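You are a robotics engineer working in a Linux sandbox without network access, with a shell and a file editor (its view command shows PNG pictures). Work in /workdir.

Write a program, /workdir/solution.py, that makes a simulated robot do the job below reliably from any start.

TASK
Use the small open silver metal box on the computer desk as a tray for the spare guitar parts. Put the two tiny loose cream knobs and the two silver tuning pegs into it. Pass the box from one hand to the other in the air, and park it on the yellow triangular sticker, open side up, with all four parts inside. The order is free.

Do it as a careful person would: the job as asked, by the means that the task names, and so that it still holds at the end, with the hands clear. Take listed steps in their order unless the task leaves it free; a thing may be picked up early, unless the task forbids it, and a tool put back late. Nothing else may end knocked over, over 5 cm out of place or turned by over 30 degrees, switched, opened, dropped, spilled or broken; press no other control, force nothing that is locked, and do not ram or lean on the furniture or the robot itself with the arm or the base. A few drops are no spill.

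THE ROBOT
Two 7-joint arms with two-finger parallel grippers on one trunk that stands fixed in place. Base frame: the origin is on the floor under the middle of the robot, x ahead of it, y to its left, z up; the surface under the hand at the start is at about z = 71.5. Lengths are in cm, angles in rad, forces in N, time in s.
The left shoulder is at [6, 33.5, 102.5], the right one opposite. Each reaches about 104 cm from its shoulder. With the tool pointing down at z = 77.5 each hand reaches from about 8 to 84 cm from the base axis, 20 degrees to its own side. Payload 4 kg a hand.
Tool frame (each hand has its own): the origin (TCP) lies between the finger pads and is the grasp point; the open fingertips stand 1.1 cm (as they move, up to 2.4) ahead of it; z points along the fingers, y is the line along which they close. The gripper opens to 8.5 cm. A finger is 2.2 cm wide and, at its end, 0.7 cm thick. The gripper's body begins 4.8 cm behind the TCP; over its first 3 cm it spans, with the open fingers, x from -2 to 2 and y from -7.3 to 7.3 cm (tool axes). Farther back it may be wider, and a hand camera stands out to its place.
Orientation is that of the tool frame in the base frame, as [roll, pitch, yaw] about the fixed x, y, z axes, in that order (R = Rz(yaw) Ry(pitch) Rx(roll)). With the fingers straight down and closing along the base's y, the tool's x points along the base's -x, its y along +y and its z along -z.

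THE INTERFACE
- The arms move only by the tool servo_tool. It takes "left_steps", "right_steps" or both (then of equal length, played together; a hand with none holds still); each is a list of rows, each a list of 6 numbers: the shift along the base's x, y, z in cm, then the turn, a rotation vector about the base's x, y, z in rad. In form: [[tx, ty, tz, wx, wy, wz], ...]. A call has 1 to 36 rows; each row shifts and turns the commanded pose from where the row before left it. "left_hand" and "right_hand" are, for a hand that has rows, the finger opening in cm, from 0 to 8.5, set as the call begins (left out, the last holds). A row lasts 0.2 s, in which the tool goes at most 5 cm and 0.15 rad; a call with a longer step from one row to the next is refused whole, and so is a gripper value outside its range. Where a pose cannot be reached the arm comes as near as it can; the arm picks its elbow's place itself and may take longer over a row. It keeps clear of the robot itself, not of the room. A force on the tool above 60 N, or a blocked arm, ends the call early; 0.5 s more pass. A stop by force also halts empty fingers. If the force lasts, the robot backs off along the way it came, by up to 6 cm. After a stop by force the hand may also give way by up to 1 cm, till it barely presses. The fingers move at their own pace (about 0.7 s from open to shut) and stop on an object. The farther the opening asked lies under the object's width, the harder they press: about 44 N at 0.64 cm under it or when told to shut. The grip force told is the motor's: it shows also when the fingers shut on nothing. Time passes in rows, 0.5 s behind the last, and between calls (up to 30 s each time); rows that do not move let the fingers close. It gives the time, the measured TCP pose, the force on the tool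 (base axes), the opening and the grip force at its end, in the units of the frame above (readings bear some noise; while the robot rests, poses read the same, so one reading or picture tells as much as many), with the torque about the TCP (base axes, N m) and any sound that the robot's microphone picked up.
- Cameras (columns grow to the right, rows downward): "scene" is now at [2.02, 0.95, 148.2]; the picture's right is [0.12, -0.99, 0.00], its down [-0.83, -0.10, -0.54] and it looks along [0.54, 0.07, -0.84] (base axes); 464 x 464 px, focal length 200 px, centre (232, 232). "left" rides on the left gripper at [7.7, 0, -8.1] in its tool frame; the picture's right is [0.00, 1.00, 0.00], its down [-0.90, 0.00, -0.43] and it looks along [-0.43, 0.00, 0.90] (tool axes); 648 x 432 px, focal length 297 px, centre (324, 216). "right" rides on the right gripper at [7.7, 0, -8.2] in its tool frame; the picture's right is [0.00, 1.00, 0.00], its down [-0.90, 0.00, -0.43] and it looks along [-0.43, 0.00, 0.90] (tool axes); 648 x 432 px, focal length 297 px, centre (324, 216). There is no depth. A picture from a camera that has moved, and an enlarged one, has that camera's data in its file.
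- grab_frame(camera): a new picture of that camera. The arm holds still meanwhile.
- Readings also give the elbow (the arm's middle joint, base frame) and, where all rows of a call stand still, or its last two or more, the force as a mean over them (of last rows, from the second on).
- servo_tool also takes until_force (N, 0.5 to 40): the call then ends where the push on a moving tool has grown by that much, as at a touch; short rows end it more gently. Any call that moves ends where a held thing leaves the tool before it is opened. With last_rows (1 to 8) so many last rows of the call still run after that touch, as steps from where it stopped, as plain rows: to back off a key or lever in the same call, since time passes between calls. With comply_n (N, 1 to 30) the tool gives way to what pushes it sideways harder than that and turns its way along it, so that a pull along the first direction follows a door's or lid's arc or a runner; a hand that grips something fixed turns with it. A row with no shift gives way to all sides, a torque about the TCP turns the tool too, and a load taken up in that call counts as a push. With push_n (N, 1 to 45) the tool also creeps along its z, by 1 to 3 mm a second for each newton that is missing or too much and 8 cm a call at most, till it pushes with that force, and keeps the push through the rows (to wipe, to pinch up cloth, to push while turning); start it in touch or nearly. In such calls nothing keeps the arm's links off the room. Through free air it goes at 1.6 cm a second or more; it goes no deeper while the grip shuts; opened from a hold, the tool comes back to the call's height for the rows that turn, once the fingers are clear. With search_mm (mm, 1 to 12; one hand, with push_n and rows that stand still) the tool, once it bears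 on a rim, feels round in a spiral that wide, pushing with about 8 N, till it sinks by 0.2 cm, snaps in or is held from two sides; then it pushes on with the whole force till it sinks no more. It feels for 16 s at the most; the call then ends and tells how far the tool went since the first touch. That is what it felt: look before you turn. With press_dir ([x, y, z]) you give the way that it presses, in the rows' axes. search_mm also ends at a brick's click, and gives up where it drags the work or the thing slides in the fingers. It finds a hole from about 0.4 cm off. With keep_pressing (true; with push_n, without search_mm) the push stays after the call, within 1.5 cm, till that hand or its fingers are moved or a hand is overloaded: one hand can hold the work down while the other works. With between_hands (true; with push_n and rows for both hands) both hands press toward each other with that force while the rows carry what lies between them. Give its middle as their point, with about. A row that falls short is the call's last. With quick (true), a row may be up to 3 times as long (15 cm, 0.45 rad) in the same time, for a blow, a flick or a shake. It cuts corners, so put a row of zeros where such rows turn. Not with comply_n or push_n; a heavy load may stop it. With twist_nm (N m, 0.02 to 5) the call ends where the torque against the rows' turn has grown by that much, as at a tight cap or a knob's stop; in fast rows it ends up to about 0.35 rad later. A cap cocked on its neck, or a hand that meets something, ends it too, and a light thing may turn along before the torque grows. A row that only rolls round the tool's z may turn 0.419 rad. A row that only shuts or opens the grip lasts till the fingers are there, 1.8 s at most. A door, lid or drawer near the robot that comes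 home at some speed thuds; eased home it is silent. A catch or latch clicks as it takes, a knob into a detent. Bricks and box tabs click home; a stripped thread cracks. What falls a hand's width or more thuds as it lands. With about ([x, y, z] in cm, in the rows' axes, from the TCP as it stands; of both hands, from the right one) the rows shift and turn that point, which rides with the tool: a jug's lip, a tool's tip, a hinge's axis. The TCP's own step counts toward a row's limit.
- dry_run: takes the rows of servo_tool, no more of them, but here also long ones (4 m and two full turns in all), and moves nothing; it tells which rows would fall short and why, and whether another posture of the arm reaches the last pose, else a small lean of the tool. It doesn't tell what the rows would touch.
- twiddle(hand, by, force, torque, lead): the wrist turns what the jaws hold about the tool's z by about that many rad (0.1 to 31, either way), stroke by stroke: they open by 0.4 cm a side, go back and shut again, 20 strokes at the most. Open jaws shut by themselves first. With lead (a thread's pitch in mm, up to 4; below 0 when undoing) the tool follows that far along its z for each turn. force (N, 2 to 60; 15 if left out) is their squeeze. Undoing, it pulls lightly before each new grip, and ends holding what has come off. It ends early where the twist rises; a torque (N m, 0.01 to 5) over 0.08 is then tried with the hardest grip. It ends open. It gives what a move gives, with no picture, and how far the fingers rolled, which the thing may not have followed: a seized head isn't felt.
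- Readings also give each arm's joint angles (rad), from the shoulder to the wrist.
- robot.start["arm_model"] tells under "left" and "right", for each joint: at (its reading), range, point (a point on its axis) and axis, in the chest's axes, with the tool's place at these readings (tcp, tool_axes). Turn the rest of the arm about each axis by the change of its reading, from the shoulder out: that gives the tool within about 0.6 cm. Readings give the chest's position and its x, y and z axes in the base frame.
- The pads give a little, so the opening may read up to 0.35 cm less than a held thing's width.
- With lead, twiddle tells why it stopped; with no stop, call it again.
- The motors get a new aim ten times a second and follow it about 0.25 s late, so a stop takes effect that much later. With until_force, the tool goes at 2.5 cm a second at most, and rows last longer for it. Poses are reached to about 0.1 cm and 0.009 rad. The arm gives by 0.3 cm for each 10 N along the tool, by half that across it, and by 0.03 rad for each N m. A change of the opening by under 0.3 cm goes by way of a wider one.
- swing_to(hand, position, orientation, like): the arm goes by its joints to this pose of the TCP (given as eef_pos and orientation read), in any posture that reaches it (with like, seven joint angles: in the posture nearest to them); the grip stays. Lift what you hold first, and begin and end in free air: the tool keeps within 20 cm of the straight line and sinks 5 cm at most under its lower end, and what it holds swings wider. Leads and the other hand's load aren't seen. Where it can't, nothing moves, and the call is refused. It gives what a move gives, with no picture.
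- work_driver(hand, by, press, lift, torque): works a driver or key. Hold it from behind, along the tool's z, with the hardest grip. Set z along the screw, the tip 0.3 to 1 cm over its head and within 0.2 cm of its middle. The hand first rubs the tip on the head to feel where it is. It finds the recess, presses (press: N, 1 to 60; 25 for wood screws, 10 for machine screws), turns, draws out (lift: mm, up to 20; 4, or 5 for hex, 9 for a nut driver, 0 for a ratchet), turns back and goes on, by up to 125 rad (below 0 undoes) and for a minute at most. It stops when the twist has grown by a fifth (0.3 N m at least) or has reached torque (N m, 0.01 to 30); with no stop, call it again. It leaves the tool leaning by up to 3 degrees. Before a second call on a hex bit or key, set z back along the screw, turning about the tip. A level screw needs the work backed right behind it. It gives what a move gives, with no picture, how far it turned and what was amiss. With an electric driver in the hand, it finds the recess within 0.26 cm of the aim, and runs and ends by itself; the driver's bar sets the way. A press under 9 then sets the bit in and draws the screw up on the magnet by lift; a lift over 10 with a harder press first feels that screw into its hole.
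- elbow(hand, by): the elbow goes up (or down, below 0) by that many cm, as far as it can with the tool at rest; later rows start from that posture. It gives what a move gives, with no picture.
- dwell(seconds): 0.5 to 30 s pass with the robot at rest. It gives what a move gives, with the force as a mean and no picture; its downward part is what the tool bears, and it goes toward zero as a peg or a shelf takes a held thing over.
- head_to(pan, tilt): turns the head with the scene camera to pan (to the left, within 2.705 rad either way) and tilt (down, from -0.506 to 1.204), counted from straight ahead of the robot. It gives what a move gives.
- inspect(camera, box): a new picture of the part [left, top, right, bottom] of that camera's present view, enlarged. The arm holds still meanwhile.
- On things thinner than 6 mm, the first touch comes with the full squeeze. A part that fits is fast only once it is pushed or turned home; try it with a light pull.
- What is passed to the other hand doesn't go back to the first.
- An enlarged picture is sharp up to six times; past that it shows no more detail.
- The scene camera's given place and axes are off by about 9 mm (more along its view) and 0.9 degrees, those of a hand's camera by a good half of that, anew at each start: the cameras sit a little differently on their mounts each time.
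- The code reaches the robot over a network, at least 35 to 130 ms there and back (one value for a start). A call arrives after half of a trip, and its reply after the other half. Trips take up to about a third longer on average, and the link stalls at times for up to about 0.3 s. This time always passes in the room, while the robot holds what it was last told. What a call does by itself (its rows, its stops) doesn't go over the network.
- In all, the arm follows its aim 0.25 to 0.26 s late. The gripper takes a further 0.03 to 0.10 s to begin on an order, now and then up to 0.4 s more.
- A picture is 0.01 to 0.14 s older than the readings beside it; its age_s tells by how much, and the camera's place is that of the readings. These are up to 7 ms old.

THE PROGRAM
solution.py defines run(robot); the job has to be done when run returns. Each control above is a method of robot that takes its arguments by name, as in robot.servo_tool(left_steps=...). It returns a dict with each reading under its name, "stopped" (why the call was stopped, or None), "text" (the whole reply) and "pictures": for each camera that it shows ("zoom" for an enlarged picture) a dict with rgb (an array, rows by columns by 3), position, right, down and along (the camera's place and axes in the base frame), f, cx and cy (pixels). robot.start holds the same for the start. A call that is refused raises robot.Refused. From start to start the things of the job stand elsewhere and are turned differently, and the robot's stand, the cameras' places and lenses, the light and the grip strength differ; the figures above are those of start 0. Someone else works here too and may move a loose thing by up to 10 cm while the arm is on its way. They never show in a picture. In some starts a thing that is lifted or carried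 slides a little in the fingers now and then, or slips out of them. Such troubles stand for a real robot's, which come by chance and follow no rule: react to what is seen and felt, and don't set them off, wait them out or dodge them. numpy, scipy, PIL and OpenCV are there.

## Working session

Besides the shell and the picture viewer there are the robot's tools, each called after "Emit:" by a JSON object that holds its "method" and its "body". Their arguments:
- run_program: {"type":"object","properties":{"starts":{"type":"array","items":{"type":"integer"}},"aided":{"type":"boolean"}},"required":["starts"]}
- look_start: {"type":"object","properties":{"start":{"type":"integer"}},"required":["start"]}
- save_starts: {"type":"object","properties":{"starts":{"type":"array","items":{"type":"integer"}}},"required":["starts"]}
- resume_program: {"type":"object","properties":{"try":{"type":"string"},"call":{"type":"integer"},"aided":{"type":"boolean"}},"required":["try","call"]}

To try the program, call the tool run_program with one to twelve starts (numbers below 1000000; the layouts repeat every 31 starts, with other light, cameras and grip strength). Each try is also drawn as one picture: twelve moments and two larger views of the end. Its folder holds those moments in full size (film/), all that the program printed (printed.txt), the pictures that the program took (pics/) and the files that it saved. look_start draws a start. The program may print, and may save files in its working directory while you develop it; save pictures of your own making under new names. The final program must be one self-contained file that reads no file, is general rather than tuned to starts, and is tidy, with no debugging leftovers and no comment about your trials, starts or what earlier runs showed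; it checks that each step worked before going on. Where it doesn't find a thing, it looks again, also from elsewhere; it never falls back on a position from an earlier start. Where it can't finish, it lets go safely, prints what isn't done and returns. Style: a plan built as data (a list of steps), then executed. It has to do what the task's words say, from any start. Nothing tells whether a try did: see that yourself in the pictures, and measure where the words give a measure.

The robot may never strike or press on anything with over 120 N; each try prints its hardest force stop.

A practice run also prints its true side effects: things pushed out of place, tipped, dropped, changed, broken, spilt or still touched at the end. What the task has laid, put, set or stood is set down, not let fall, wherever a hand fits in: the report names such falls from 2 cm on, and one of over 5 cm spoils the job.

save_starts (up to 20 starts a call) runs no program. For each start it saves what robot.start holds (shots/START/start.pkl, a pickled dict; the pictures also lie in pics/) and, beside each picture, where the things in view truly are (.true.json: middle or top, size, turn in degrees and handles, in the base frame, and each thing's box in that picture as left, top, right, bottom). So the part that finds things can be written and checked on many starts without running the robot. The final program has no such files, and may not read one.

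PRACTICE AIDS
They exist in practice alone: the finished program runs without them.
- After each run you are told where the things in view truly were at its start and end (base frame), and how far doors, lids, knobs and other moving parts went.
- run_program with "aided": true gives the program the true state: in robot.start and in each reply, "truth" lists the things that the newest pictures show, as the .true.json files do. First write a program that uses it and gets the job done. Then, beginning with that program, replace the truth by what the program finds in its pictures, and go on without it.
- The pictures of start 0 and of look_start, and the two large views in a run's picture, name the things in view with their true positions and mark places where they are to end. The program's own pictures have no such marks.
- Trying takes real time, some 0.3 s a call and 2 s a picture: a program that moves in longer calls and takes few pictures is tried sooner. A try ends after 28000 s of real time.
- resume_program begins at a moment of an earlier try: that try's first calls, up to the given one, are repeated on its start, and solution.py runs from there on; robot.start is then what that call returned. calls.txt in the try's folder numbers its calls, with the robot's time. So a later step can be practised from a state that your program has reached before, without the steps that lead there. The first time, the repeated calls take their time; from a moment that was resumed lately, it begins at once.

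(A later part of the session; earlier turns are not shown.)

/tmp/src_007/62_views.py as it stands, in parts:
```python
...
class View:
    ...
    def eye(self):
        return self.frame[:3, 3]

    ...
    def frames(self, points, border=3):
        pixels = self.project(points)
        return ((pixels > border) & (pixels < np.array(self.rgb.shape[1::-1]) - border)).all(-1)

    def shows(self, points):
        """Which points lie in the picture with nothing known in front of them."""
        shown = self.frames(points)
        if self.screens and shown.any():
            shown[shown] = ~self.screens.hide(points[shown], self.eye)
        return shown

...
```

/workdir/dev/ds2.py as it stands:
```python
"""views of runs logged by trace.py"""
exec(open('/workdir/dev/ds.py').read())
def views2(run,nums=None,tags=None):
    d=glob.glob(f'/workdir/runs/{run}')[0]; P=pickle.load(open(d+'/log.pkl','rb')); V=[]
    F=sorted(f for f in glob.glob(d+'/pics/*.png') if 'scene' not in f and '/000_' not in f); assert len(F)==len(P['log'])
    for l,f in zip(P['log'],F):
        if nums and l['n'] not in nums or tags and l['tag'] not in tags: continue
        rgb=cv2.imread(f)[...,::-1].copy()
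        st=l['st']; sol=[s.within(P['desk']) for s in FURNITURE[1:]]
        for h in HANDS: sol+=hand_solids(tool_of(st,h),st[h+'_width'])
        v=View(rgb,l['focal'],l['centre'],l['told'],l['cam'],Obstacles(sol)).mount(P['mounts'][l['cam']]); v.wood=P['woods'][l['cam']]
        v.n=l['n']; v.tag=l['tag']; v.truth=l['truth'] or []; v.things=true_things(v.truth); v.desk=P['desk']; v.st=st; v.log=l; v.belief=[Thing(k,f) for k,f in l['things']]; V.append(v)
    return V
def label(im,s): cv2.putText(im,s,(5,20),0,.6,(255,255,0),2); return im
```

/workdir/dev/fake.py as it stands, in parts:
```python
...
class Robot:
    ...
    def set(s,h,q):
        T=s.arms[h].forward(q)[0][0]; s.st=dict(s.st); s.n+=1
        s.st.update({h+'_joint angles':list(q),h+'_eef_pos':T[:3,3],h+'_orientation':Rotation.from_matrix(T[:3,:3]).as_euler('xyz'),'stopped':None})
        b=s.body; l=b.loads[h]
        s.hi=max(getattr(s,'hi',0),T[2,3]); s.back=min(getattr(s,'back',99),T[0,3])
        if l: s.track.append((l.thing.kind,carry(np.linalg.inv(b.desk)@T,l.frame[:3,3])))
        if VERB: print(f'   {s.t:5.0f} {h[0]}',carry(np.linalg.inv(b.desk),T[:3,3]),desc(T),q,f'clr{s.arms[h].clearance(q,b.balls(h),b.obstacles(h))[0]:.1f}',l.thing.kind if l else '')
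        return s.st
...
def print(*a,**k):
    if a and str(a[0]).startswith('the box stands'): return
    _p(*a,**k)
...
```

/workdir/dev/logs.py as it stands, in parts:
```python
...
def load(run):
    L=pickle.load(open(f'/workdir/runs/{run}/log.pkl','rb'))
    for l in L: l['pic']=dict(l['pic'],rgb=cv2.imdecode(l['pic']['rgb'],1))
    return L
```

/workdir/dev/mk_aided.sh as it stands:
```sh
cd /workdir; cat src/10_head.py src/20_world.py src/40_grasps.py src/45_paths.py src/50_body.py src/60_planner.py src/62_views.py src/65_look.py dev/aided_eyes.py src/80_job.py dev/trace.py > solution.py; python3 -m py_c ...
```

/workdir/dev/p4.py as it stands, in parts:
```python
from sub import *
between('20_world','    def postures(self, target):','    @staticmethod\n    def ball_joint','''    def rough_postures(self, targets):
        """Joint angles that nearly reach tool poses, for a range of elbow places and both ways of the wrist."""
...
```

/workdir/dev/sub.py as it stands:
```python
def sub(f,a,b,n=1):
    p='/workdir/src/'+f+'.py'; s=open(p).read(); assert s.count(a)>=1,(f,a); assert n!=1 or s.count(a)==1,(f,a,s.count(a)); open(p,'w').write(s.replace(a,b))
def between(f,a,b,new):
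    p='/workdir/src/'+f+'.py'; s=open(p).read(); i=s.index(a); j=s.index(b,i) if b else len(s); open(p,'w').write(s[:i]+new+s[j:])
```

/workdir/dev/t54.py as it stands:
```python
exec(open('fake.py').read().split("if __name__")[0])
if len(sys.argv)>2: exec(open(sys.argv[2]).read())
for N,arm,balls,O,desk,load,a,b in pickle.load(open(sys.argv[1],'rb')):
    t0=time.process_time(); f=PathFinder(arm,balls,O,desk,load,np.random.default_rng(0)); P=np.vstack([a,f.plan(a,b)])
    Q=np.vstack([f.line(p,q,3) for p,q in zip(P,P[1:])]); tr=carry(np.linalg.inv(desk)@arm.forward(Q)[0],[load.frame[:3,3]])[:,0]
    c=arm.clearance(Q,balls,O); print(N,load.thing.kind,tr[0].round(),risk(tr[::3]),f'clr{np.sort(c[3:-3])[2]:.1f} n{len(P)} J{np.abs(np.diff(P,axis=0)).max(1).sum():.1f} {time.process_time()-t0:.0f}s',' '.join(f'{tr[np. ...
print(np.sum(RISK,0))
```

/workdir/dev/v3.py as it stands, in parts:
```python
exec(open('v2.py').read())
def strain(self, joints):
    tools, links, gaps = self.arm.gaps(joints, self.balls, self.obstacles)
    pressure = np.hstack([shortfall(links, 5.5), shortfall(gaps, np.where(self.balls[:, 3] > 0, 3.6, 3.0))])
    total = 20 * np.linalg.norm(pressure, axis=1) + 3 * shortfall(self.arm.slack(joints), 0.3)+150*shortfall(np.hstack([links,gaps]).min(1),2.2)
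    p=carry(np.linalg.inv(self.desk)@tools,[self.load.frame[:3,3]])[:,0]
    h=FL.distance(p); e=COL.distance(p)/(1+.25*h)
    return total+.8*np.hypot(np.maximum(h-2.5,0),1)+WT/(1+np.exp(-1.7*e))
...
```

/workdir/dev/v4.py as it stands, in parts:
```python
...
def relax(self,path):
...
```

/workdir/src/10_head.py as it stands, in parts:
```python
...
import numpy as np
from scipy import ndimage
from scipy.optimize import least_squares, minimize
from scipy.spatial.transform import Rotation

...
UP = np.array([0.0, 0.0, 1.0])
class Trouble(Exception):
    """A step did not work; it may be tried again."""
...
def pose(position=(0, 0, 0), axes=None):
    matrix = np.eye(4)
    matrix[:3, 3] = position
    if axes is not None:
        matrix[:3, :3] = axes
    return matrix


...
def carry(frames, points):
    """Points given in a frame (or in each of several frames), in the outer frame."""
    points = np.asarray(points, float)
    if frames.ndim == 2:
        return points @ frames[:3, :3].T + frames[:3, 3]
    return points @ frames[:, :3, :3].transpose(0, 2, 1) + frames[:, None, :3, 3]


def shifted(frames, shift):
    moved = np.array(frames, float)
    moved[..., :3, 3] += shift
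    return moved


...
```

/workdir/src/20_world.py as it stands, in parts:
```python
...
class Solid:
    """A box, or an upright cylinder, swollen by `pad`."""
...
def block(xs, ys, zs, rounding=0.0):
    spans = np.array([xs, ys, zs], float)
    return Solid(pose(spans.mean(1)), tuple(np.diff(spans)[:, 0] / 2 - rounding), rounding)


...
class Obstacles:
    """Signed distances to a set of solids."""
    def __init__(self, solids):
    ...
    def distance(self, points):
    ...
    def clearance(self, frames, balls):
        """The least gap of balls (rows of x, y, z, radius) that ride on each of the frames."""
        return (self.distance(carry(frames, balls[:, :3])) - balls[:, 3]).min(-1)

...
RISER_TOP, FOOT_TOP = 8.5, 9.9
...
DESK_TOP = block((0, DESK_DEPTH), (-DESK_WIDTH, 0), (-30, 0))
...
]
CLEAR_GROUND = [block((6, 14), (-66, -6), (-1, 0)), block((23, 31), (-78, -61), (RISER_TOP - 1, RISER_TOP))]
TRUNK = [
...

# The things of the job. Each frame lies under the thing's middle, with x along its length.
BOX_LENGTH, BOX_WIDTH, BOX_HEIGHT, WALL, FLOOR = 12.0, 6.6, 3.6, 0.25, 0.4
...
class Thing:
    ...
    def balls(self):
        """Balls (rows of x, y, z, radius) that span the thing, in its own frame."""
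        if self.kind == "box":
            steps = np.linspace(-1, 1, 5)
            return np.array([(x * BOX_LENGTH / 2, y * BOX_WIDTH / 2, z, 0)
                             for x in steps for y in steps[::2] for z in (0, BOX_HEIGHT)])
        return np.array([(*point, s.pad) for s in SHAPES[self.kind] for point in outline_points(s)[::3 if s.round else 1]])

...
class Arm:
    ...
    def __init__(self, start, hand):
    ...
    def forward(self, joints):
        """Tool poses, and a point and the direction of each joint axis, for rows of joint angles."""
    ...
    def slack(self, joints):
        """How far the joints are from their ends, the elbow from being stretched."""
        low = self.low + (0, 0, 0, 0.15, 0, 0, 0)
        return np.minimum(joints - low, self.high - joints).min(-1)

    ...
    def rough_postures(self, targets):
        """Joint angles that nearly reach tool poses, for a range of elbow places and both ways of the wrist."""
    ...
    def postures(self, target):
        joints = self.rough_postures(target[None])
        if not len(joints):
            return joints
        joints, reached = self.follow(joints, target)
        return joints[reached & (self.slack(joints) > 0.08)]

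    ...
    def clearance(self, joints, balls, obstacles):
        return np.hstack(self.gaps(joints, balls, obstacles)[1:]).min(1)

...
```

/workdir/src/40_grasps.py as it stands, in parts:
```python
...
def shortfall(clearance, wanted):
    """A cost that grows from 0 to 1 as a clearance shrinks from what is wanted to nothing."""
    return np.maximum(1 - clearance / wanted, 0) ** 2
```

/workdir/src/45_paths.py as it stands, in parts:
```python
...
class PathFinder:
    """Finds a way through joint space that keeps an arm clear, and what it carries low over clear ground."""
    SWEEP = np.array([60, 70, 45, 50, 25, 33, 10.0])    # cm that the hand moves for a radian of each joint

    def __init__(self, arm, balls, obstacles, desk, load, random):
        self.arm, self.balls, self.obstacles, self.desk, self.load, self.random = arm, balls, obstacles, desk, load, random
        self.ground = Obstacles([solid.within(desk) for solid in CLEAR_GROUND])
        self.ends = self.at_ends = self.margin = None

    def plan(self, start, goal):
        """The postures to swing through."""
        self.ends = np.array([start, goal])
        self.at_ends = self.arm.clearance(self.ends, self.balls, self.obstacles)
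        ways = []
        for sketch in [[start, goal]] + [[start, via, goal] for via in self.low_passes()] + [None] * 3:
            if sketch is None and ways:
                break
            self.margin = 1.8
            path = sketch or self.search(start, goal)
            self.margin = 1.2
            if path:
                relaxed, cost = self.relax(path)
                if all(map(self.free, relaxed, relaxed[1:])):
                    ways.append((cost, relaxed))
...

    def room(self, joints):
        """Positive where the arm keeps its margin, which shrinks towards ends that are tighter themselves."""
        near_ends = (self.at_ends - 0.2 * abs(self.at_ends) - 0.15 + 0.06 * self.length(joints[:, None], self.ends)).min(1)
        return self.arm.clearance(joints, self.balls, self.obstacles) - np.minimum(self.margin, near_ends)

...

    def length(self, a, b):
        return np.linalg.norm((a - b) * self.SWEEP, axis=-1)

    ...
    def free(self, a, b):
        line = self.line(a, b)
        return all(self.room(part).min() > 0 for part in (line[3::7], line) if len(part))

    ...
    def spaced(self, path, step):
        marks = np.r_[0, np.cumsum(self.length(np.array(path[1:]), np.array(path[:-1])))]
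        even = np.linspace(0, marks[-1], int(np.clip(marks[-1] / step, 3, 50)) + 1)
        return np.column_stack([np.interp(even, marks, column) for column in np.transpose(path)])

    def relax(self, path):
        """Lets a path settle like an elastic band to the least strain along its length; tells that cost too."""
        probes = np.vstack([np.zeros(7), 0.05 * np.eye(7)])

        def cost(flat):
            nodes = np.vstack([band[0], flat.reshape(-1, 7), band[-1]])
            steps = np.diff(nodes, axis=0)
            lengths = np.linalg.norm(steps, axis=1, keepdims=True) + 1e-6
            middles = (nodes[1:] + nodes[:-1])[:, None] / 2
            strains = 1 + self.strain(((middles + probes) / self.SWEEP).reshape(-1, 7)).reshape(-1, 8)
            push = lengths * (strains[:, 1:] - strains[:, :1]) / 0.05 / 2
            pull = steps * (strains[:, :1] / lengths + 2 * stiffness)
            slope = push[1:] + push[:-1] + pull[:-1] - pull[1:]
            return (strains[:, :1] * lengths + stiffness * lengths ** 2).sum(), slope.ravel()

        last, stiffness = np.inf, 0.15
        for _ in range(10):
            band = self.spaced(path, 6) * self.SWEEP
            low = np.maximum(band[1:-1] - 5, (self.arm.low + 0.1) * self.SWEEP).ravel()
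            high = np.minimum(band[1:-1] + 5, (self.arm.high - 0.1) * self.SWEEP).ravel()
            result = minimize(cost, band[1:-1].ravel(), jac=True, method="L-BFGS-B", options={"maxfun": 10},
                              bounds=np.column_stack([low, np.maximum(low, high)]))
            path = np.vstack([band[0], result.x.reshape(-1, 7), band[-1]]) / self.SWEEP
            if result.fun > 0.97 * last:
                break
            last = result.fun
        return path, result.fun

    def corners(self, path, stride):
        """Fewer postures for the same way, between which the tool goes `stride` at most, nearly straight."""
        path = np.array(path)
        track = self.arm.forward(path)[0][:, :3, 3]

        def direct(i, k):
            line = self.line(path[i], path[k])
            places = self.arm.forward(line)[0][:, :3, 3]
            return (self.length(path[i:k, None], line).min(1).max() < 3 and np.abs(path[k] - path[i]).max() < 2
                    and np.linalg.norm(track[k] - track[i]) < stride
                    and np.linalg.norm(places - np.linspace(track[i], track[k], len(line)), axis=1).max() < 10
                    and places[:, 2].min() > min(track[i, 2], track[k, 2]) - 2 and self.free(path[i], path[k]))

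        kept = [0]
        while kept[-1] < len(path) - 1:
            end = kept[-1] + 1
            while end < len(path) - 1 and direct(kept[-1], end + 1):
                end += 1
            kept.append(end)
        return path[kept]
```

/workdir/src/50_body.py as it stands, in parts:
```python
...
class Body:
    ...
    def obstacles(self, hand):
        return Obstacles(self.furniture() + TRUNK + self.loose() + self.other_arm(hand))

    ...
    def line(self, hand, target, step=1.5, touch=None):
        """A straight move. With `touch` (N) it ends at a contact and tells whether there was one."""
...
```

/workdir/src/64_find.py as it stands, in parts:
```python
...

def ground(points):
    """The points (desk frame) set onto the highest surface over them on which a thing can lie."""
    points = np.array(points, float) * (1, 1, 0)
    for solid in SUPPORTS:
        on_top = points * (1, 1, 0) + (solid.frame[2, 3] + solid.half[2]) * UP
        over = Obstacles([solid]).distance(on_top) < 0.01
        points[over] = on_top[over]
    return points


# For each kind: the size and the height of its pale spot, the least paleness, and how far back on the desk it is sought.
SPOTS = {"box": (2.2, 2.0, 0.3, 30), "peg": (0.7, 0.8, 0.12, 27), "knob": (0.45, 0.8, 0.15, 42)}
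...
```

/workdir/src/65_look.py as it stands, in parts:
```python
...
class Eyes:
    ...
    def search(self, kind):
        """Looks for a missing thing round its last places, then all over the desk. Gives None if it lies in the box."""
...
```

```bash
cd /workdir/dev && cat > p5.py <<'E'
from sub import *
sub('10_head','from scipy import ndimage\n','from scipy import ndimage, sparse\n')
sub('10_head','from scipy.spatial.transform','from scipy.sparse.csgraph import dijkstra\nfrom scipy.spatial import cKDTree\nfrom scipy.spatial.transform')
sub('20_world','''CLEAR_GROUND = [block((6, 14), (-66, -6), (-1, 0)), block((23, 31), (-78, -61), (RISER_TOP - 1, RISER_TOP))]''',
'''CLEAR_GROUND = [block((2, 16.5), (-68, -2), (-1, 0)), block((2, 30), (-68, -58), (-1, 0)),
                block((21, 32), (-79, -58), (RISER_TOP - 1, RISER_TOP))]''')
between('45_paths','    def __init__(self, arm, balls','    def room(self','''    def __init__(self, arm, balls, obstacles, desk, load, random):
        self.arm, self.balls, self.obstacles, self.desk, self.load, self.random = arm, balls, obstacles, desk, load, random
        self.ends = self.at_ends = self.margin = None

    def plan(self, start, goal):
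        """The postures to swing through."""
        self.ends, self.margin = np.array([start, goal]), 1.2
        self.at_ends = self.arm.clearance(self.ends, self.balls, self.obstacles)
        ways = [way for sketch in ([start, goal], self.low_way()) for way in self.relaxed(sketch)]
        for margin in (1.8, 1.8, 1.2):
            if not ways:
                self.margin = margin
                sketch, self.margin = self.search(start, goal), 1.15
                ways = self.relaxed(sketch)
        if not ways:
            raise Trouble("no free way for the arm")
        return self.corners(min(ways, key=lambda way: way[0])[1], 7 if self.load else 60)[1:]

''')
between('45_paths','    def strain(self','    def length(self','''    def load_places(self, tools):
        return carry(np.linalg.inv(self.desk) @ tools, [self.load.frame[:3, 3]])[:, 0]

    def strain(self, joints):
        """What each cm of a way costs at these postures."""
        tools, links, gaps = self.arm.gaps(joints, self.balls, self.obstacles)
        pressure = np.hstack([shortfall(links, 5.5), shortfall(gaps, np.where(self.balls[:, 3] > 0, 3.6, 3.0))])
        total = (1 + 20 * np.linalg.norm(pressure, axis=1) + 150 * shortfall(np.hstack([links, gaps]).min(1), 2.2)
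                 + 3 * shortfall(self.arm.slack(joints), 0.3))
        if self.load:
            places = self.load_places(tools)
            away, beside = self.GROUND.distance(places), self.OVER_GROUND.distance(places)
            total += 0.8 * np.hypot(np.maximum(away - 2.5, 0), 1) + 11 * (1 + np.tanh(beside / (1.2 + 0.3 * away)))
            if self.load.thing.kind == "box":
                total += 300 * (1 - tools[:, 2, :3] @ self.load.up)
        return total

    def low_postures(self, ends, count=12000):
        """Random postures that hold the load a little over the furniture between two places."""
        places = self.random.uniform((1, ends[:, 1].min(), 0), (max(*ends[:, 0], 18), ends[:, 1].max(), 0), (count, 3))
        places = ground(places) + UP * (3 + self.random.exponential(1.5, (count, 1)))
        angles = self.random.uniform((0, 120, 0), (360, 180, 360), (count, 3))
        tools = shifted(np.tile(np.eye(4), (count, 1, 1)), carry(self.desk, places))
        tools[:, :3, :3] = Rotation.from_euler("ZYZ", angles, degrees=True).as_matrix()
        tools = tools @ pose(-self.load.frame[:3, 3])
        joints = self.arm.rough_postures(tools[self.obstacles.clearance(tools, self.balls) > 1.5])
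        return self.random.permutation(joints[self.arm.slack(joints) > 0.1])[:18000]

    def low_way(self, links=30):
        """For a long carry of a part, the cheapest chain through a web of low postures; its links are checked as used."""
        if not self.load or self.load.thing.kind == "box":
            return None
        ends = self.load_places(self.arm.forward(self.ends)[0])
        if np.linalg.norm(ends[1] - ends[0]) < 25:
            return None
        nodes = np.vstack([self.ends, self.low_postures(ends)])
        strains = self.strain(nodes)
        kept = (strains < 55) | (np.arange(len(nodes)) < 2)
        nodes, strains = nodes[kept], strains[kept]
        if len(nodes) <= links:
            return None
        lengths, near = (found[:, 1:] for found in cKDTree(nodes * self.SWEEP).query(nodes * self.SWEEP, links + 1))
        web = sparse.csr_matrix(((lengths * (strains[:, None] + strains[near]) / 2).ravel(), near.ravel(),
                                 links * np.arange(len(nodes) + 1)), (len(nodes), len(nodes)))
        web, tolls, best, lowest = web.maximum(web.T), {}, None, 1e5
        for _ in range(80):
            totals, before = dijkstra(web, indices=0, return_predecessors=True)
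            if totals[1] > 0.85 * lowest:
                break
            chain = [1]
            while chain[0]:
                chain.insert(0, before[chain[0]])
            steps = list(zip(chain, chain[1:]))
            for i, j in set(steps) - set(tolls):
                tolls[i, j] = web[i, j] = web[j, i] = self.toll(nodes[[i, j]]) if self.free(nodes[i], nodes[j]) else 1e6
            if sum(map(tolls.get, steps)) < lowest:
                best, lowest = list(nodes[chain]), sum(map(tolls.get, steps))
        return best

    def toll(self, path):
        return sum(self.length(a, b) * self.strain(self.line(a, b, 3)).mean() for a, b in zip(path, path[1:]))

''')
sub('45_paths','''for a radian of each joint
''','''for a radian of each joint
    GROUND = Obstacles(CLEAR_GROUND)
    OVER_GROUND = Obstacles([Solid(solid.frame, (*solid.half[:2], 99)) for solid in CLEAR_GROUND])
''')
between('45_paths','    def relax(self, path):','    def corners(self','''    def relaxed(self, path):
        """Lets a path settle like an elastic band. Gives the toll and the postures of its last free stage, if any."""
        if path is None:
            return []
        probes, stiffness = np.vstack([np.zeros(7), 0.05 * np.eye(7)]), 0.2

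        def cost(flat):
            nodes = np.vstack([band[0], flat.reshape(-1, 7), band[-1]])
            steps = np.diff(nodes, axis=0)
            lengths = np.linalg.norm(steps, axis=1, keepdims=True) + 1e-6
            middles = (nodes[1:] + nodes[:-1])[:, None] / 2
            strains = self.strain(((middles + probes) / self.SWEEP).reshape(-1, 7)).reshape(-1, 8)
            push = lengths * (strains[:, 1:] - strains[:, :1]) / 0.05 / 2
            pull = steps * (strains[:, :1] / lengths + 2 * stiffness)
            slope = push[1:] + push[:-1] + pull[:-1] - pull[1:]
            return (strains[:, :1] * lengths + stiffness * lengths ** 2).sum(), slope.ravel()

        stages, last = [np.vstack([self.line(a, b, 6)[:-1] for a, b in zip(path, path[1:])] + [path[-1]])], np.inf
        for _ in range(10):
            band = self.spaced(stages[-1], 6) * self.SWEEP
            low = np.maximum(band[1:-1] - 5, (self.arm.low + 0.1) * self.SWEEP).ravel()
            high = np.minimum(band[1:-1] + 5, (self.arm.high - 0.1) * self.SWEEP).ravel()
            result = minimize(cost, band[1:-1].ravel(), jac=True, method="L-BFGS-B", options={"maxfun": 10},
                              bounds=np.column_stack([low, np.maximum(low, high)]))
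            stages.append(np.vstack([band[0], result.x.reshape(-1, 7), band[-1]]) / self.SWEEP)
            if result.fun > 0.97 * last:
                break
            last = result.fun
        return next(([(self.toll(stage), stage)] for stage in stages[::-1] if all(map(self.free, stage, stage[1:]))), [])

''')
s=open('/workdir/src/64_find.py').read(); i=s.index('def ground(points)'); j=s.index('# For each kind: the size'); g=s[i:j]
open('/workdir/src/64_find.py','w').write(s[:i]+s[j:])
sub('20_world','# The things of the job.','\n'+g+'# The things of the job.')
E
python3 p5.py; sed -n '/^TRUNK/,/^BOX_LENGTH/p' ../src/20_world.py | tail -18
export OMP_NUM_THREADS=1; (timeout 380 python3 t54.py /tmp/c1.pkl > /tmp/o1.txt 2>&1 &); timeout 380 python3 t54.py /tmp/c2.pkl > /tmp/o2.txt 2>&1; sleep 10; cat /tmp/o1.txt /tmp/o2.txt
```

```text
    rod((0, 0, 146), (0, 0, 152), 9),
    rod((6, 33, 90), (6, 33, 101), 5),
    rod((6, -33, 90), (6, -33, 101), 5),
]


def ground(points):
    """The points (desk frame) set onto the highest surface over them on which a thing can lie."""
    points = np.array(points, float) * (1, 1, 0)
    for solid in SUPPORTS:
        on_top = points * (1, 1, 0) + (solid.frame[2, 3] + solid.half[2]) * UP
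        over = Obstacles([solid]).distance(on_top) < 0.01
        points[over] = on_top[over]
    return points


# The things of the job. Each frame lies under the thing's middle, with x along its length.
BOX_LENGTH, BOX_WIDTH, BOX_HEIGHT, WALL, FLOOR = 12.0, 6.6, 3.6, 0.25, 0.4
0 knob [ 30. -73.  13.]  off0.00 kb0.23 h4.4 len93 clr1.6 n13 J3.8 9s [25. 11.] [22.  9.] [19.  6.] [14.  4.]
0 knob [ 28. -75.  13.]  off0.00 kb0.50 h7.0 len94 clr2.1 n12 J1.2 8s [32. 11.] [32. 11.] [33. 13.] [30. 13.]
0 peg [  7. -51.   2.]  off0.01 kb0.00 h4.8 len65 clr1.8 n11 J2.9 7s [8. 5.] [5. 5.] [5. 4.] [8. 5.]
4 knob [ 29. -73.  13.]  off0.00 kb0.45 h14.6 len84 clr1.9 n10 J1.2 8s [30. 18.] [31. 23.] [29. 25.] [24. 23.]
4 knob [ 27. -73.  14.]  off0.00 kb0.46 h10.0 len90 clr2.1 n10 J1.4 7s [30. 15.] [31. 18.] [29. 20.] [25. 18.]
4 peg [  7. -54.   6.]  off0.01 kb0.00 h3.9 len65 clr2.3 n12 J3.4 8s [7. 6.] [3. 3.] [3. 3.] [4. 3.]
8 knob [ 30. -73.  13.]  off0.00 kb0.02 h4.5 len98 clr1.9 n15 J5.4 9s [17.  9.] [14.  4.] [14.  2.] [11.  3.]
8 knob [ 28. -75.  13.]  off0.00 kb0.05 h5.1 len108 clr1.9 n20 J9.9 10s [19. 11.] [16.  7.] [15.  4.] [13.  3.]
8 peg [  7. -59.   2.]  off0.01 kb0.00 h3.9 len69 clr2.4 n13 J3.8 8s [7. 2.] [5. 3.] [4. 4.] [4. 4.]
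10 knob [ 30. -73.  13.]  off0.00 kb0.22 h4.7 len91 clr2.1 n14 J3.7 7s [26. 12.] [22.  9.] [18.  6.] [11.  4.]
10 knob [ 27. -74.  12.]  off0.00 kb0.07 h5.3 len91 clr1.9 n15 J4.3 8s [18. 10.] [15.  7.] [16.  5.] [13.  4.]
[  2.1 180.9 948. ]
3 knob [ 30. -73.  13.]  off0.01 kb0.20 h3.9 len107 clr2.1 n13 J4.1 7s [26. 12.] [24.  8.] [18.  4.] [12.  3.]
3 knob [ 27. -74.  12.]  off0.00 kb0.46 h5.8 len94 clr2.2 n12 J1.4 9s [31. 12.] [31. 10.] [31. 10.] [28. 11.]
3 peg [  3. -55.   3.]  off0.01 kb0.00 h3.9 len58 clr2.3 n10 J1.7 8s [3. 3.] [4. 4.] [4. 3.] [5. 4.]
16 knob [ 29. -73.  13.]  off0.00 kb0.54 h8.7 len91 clr1.8 n10 J1.9 7s [30. 11.] [33. 13.] [34. 15.] [31. 17.]
16 knob [ 28. -75.  13.]  off0.01 kb0.36 h13.4 len98 clr2.5 n12 J1.7 10s [30. 17.] [30. 21.] [28. 24.] [23. 25.]
16 peg [  8. -55.   2.]  off0.34 kb0.00 h4.5 len79 clr1.9 n14 J2.8 9s [6. 4.] [3. 4.] [-2.  3.] [-4.  4.]
20 knob [ 30. -73.  13.]  off0.00 kb0.22 h4.7 len92 clr1.8 n14 J4.4 7s [26. 11.] [23.  9.] [19.  7.] [9. 3.]
20 knob [ 28. -75.  13.]  off0.00 kb0.24 h4.4 len98 clr2.0 n14 J5.3 8s [27. 12.] [25.  9.] [20.  6.] [13.  5.]
20 peg [ 14. -54.   5.]  off0.00 kb0.04 h5.1 len57 clr2.2 n10 J1.4 6s [14.  5.] [14.  6.] [15.  5.] [10.  3.]
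7 knob [ 30. -73.  13.]  off0.00 kb0.22 h4.3 len89 clr1.6 n11 J3.9 8s [25. 11.] [23.  9.] [17.  5.] [11.  3.]
7 knob [ 28. -75.  13.]  off0.00 kb0.26 h4.4 len95 clr1.8 n14 J5.8 8s [27. 12.] [25.  8.] [21.  6.] [10.  4.]
7 peg [  3. -47.   3.]  off0.03 kb0.00 h4.3 len74 clr2.4 n12 J4.4 7s [3. 4.] [3. 4.] [2. 4.] [3. 4.]
[  32.1  241.1 1032. ]
```

```bash
cd /workdir/dev && export OMP_NUM_THREADS=1 && cat > t55.py <<'E'
exec(open('ds2.py').read())
V=views2('009_start51',tags=['look']); d=V[-1].desk; P=carry(d,(31,-47.3,3))
W=sorted([v for v in V if v.n>90 and v.frames(P,30) and v.shows(P[None]+UP)[0]],key=lambda v:np.linalg.norm(v.eye-P))
print([(v.n,round(np.linalg.norm(v.eye-P))) for v in W]); print([t for t in W[0].truth if 'knob' in t['name'] or 'keyb' in t['name']])
a=W[0]; b=[v for v in W if np.linalg.norm(v.eye-a.eye)>8][0]
cv2.imwrite('/tmp/a.png',np.hstack([cv2.resize(v.rgb[...,::-1],None,fx=1.4,fy=1.4,interpolation=cv2.INTER_CUBIC) for v in(a,b)]))
E
python3 t55.py
```

```text
[(128, 30), (314, 30), (224, 30), (318, 31), (130, 31), (226, 31), (431, 35), (621, 35), (343, 35), (516, 35), (213, 35), (440, 35), (353, 35), (303, 35), (708, 36), (547, 36), (468, 36), (384, 36), (256, 36), (137, 37), (575, 37), (293, 37), (166, 37), (727, 37), (420, 37), (595, 41), (281, 41), (409, 41), (146, 41), (739, 41), (173, 42), (427, 42), (300, 42), (734, 42), (583, 42), (676, 46), (609, 46), (503, 46)]
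[{'name': 'spare guitar knob', 'centre': [66.0, -2.3, 74.2], 'size': [1.5, 1.5, 1.8], 'yaw': -30.0, 'tilt': 103, 'foot_top_z': [73.2, 75.2]}, {'name': 'spare guitar knob', 'centre': [45.8, 41.8, 72.9], 'size': [1.5, 1.5, 1.8], 'yaw': 13.0, 'tilt': 0, 'foot_top_z': [72.0, 73.8]}]
```

View /tmp/a.png

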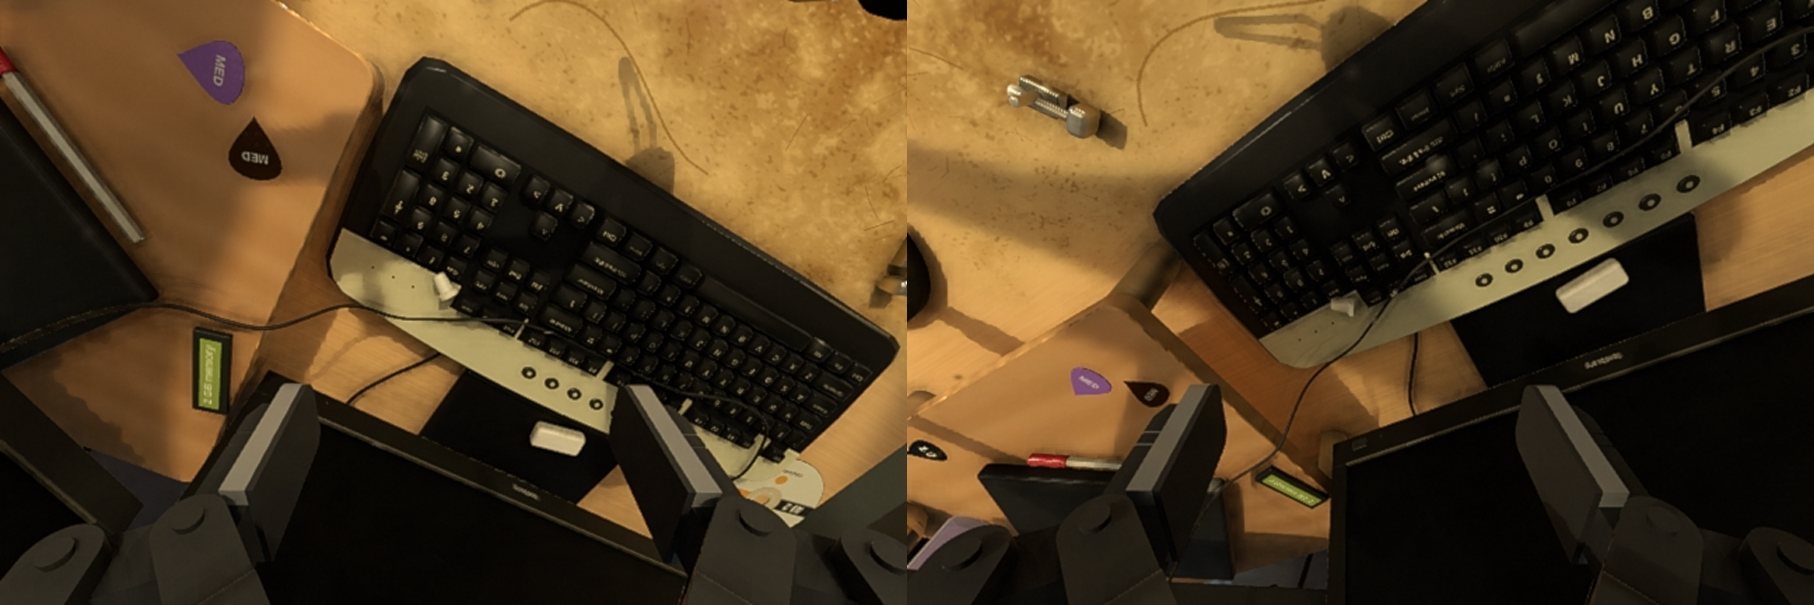

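```bash
cd /workdir/dev && cat > p6.py <<'E'
from sub import *
sub('45_paths','''    OVER_GROUND = Obstacles([Solid(solid.frame, (*solid.half[:2], 99)) for solid in CLEAR_GROUND])
''','''    OVER_GROUND, OVER_DESK = (Obstacles([Solid(solid.frame, (*solid.half[:2], 99)) for solid in solids])
                              for solids in (CLEAR_GROUND, [DESK_TOP]))
''')
sub('45_paths','''            away, beside = self.GROUND.distance(places), self.OVER_GROUND.distance(places)
            total += 0.8 * np.hypot(np.maximum(away - 2.5, 0), 1) + 11 * (1 + np.tanh(beside / (1.2 + 0.3 * away)))
''','''            away = self.GROUND.distance(places)
            total += 0.8 * np.hypot(np.maximum(away - 2.5, 0), 1)
            for region, weight in ((self.OVER_GROUND, 11), (self.OVER_DESK, 18)):
                total += weight * (1 + np.tanh(region.distance(places) / (1.2 + 0.3 * away)))
''')
sub('45_paths','''        nodes = np.vstack([self.ends, self.low_postures(ends)])
''','''        round_ends = self.ends + self.random.normal(0, 6, (600, 2, 7)) / self.SWEEP
        nodes = np.vstack([self.ends, *round_ends, self.low_postures(ends)])
''')
sub('45_paths','kept = (strains < 55) | (np.arange(len(nodes)) < 2)','kept = (strains < 60) & (self.arm.slack(nodes) > 0.1) | (np.arange(len(nodes)) < 2)')
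sub('45_paths','self.random.permutation(joints[self.arm.slack(joints) > 0.1])[:18000]','self.random.permutation(joints)[:19000]')
E
python3 p6.py; cat > v7.py <<'E'
_r=PathFinder.relaxed
def r(s,p):
    o=_r(s,p); print('-' if p is None else f'{s.toll(np.array(p)):.0f}>'+(f'{o[0][0]:.0f}' if o else 'x'),end=' '); return o
PathFinder.relaxed=r
E
export OMP_NUM_THREADS=1; (timeout 380 python3 t54.py /tmp/c1.pkl v7.py > /tmp/o1.txt 2>&1 &); timeout 380 python3 t54.py /tmp/c2.pkl v7.py > /tmp/o2.txt 2>&1; sleep 10; cat /tmp/o1.txt /tmp/o2.txt | cut -c1-110
```

```text
16830>1176 1187>1145 0 knob [ 30. -73.  13.]  off0.00 kb0.24 h4.1 len103 clr1.2 n14 J3.3 7s [25. 11.] [23.  8.
8151>1202 1453>1472 0 knob [ 28. -75.  13.]  off0.00 kb0.48 h6.7 len97 clr2.1 n12 J1.3 9s [31. 12.] [32. 12.] 
78484>x 1013>450 0 peg [  7. -51.   2.]  off0.00 kb0.00 h4.2 len65 clr2.6 n11 J1.9 6s [8. 5.] [5. 4.] [4. 3.] 
32769>1331 - 4 knob [ 29. -73.  13.]  off0.00 kb0.45 h14.4 len86 clr2.3 n10 J1.2 8s [30. 18.] [30. 22.] [29. 2
24731>1052 - 4 knob [ 27. -73.  14.]  off0.00 kb0.43 h10.0 len92 clr2.1 n11 J1.5 8s [29. 15.] [30. 18.] [29. 2
47034>x 953>518 4 peg [  7. -54.   6.]  off0.01 kb0.00 h4.5 len68 clr2.4 n11 J4.6 8s [7. 6.] [4. 5.] [5. 4.] [
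7717>1481 2051>1049 8 knob [ 30. -73.  13.]  off0.00 kb0.04 h5.0 len126 clr1.6 n21 J7.0 10s [18. 11.] [16.  5.
42996>2007 2379>1146 8 knob [ 28. -75.  13.]  off0.00 kb0.20 h4.1 len127 clr2.0 n18 J6.6 10s [28. 11.] [25.  8
24803>x 1137>734 8 peg [  7. -59.   2.]  off0.00 kb0.00 h3.9 len68 clr1.9 n14 J3.6 8s [7. 2.] [5. 3.] [4. 3.] 
9883>897 1146>805 10 knob [ 30. -73.  13.]  off0.00 kb0.23 h4.4 len90 clr1.9 n13 J3.1 8s [24. 12.] [23.  9.] [
1714>1089 1175>772 10 knob [ 27. -74.  12.]  off0.00 kb0.30 h4.8 len90 clr2.4 n13 J2.9 7s [27. 11.] [26. 10.] 
[   1.6  228.2 1012. ]
9756>1024 1115>887 3 knob [ 30. -73.  13.]  off0.00 kb0.25 h4.3 len99 clr2.1 n14 J2.9 8s [26. 11.] [25.  9.] [
3168>1129 1139>1000 3 knob [ 27. -74.  12.]  off0.00 kb0.25 h4.2 len95 clr1.4 n13 J3.6 7s [27. 11.] [25.  9.] 
41792>593 898>581 3 peg [  3. -55.   3.]  off0.01 kb0.00 h3.9 len64 clr2.3 n12 J2.7 7s [3. 3.] [5. 3.] [4. 3.]
20348>1319 - 16 knob [ 29. -73.  13.]  off0.00 kb0.55 h8.8 len92 clr1.8 n10 J1.8 8s [30. 11.] [33. 13.] [34. 1
22638>x - 2300>1499 16 knob [ 28. -75.  13.]  off0.00 kb0.54 h9.3 len92 clr1.9 n12 J1.6 9s [31. 11.] [33. 11.]
61050>1760 1670>758 16 peg [  8. -55.   2.]  off0.01 kb0.00 h4.0 len71 clr2.2 n14 J4.4 11s [8. 2.] [5. 4.] [4.
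20280>968 1334>913 20 knob [ 30. -73.  13.]  off0.00 kb0.27 h4.6 len94 clr2.2 n14 J4.6 7s [28. 11.] [27.  9.] 
9803>1289 1309>1107 20 knob [ 28. -75.  13.]  off0.00 kb0.24 h4.5 len104 clr1.7 n16 J4.0 8s [27. 11.] [25.  9.
3482>440 904>470 20 peg [ 14. -54.   5.]  off0.00 kb0.04 h5.0 len54 clr2.3 n10 J1.3 6s [14.  5.] [14.  6.] [15
4483>977 1141>785 7 knob [ 30. -73.  13.]  off0.00 kb0.27 h4.2 len91 clr2.2 n15 J2.7 6s [28. 11.] [26.  9.] [2
5133>1186 1482>965 7 knob [ 28. -75.  13.]  off0.00 kb0.23 h4.3 len103 clr1.7 n14 J3.0 9s [27. 12.] [25.  9.] 
60604>x 1314>724 7 peg [  3. -47.   3.]  off0.01 kb0.00 h4.1 len64 clr1.8 n11 J3.7 7s [3. 3.] [3. 3.] [2. 3.] 
[   2.   249.7 1023. ]
```

```bash
cd /workdir; ls; ls src dev runs | head -150; wc -l src/*
```

```text
__pycache__
dev
pics
runs
shots
solution.py
src
start0
tabulate.py
dev:
aided_eyes.py
cal0.pkl
ds.py
ds2.py
e1.py
e2.py
fake.py
kin0.py
lib.py
lib0.py
logs.py
mk.sh
mk_aided.sh
mont.py
p1.py
p2.py
p3.py
p4.py
p5.py
p6.py
pre38.py
sc.py
sub.py
t1.py
t10.py
t11.py
t12.py
t13.py
t14.py
t15.py
t16.py
t17.py
t18.py
t19.py
t2.py
t20.py
t21.py
t22.py
t23.py
t24.py
t25.py
t26.py
t27.py
t28.py
t29.py
t3.py
t30.py
t31.py
t32.py
t4.py
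t40.py
t41.py
t42.py
t43.py
t44.py
t45.py
t46.py
t47.py
t48.py
t49.py
t5.py
t50.py
t51.py
t52.py
t53.py
t54.py
t55.py
t6.py
t7.py
t8.py
t9.py
trace.py
v1.py
v2.py
v3.py
v4.py
v5.py
v6.py
v7.py
wd.py
x1.py

runs:
003_start0
004_start0
005_start0
006_start1
006_start2
006_start3
006_start5
007_start1
007_start10
007_start16
007_start24
007_start3
007_start4
008_start16
009_start31
009_start33
009_start36
009_start37
009_start38
009_start39
009_start40
009_start42
009_start43
009_start44
009_start45
009_start51
010_start38
011_start38

src:
10_head.py
20_world.py
40_grasps.py
45_paths.py
50_body.py
60_planner.py
62_views.py
63_fit.py
64_find.py
65_look.py
80_job.py
   109 src/10_head.py
   341 src/20_world.py
    82 src/40_grasps.py
   214 src/45_paths.py
   237 src/50_body.py
   264 src/60_planner.py
   141 src/62_views.py
   126 src/63_fit.py
    85 src/64_find.py
   277 src/65_look.py
   280 src/80_job.py
  2156 total
```

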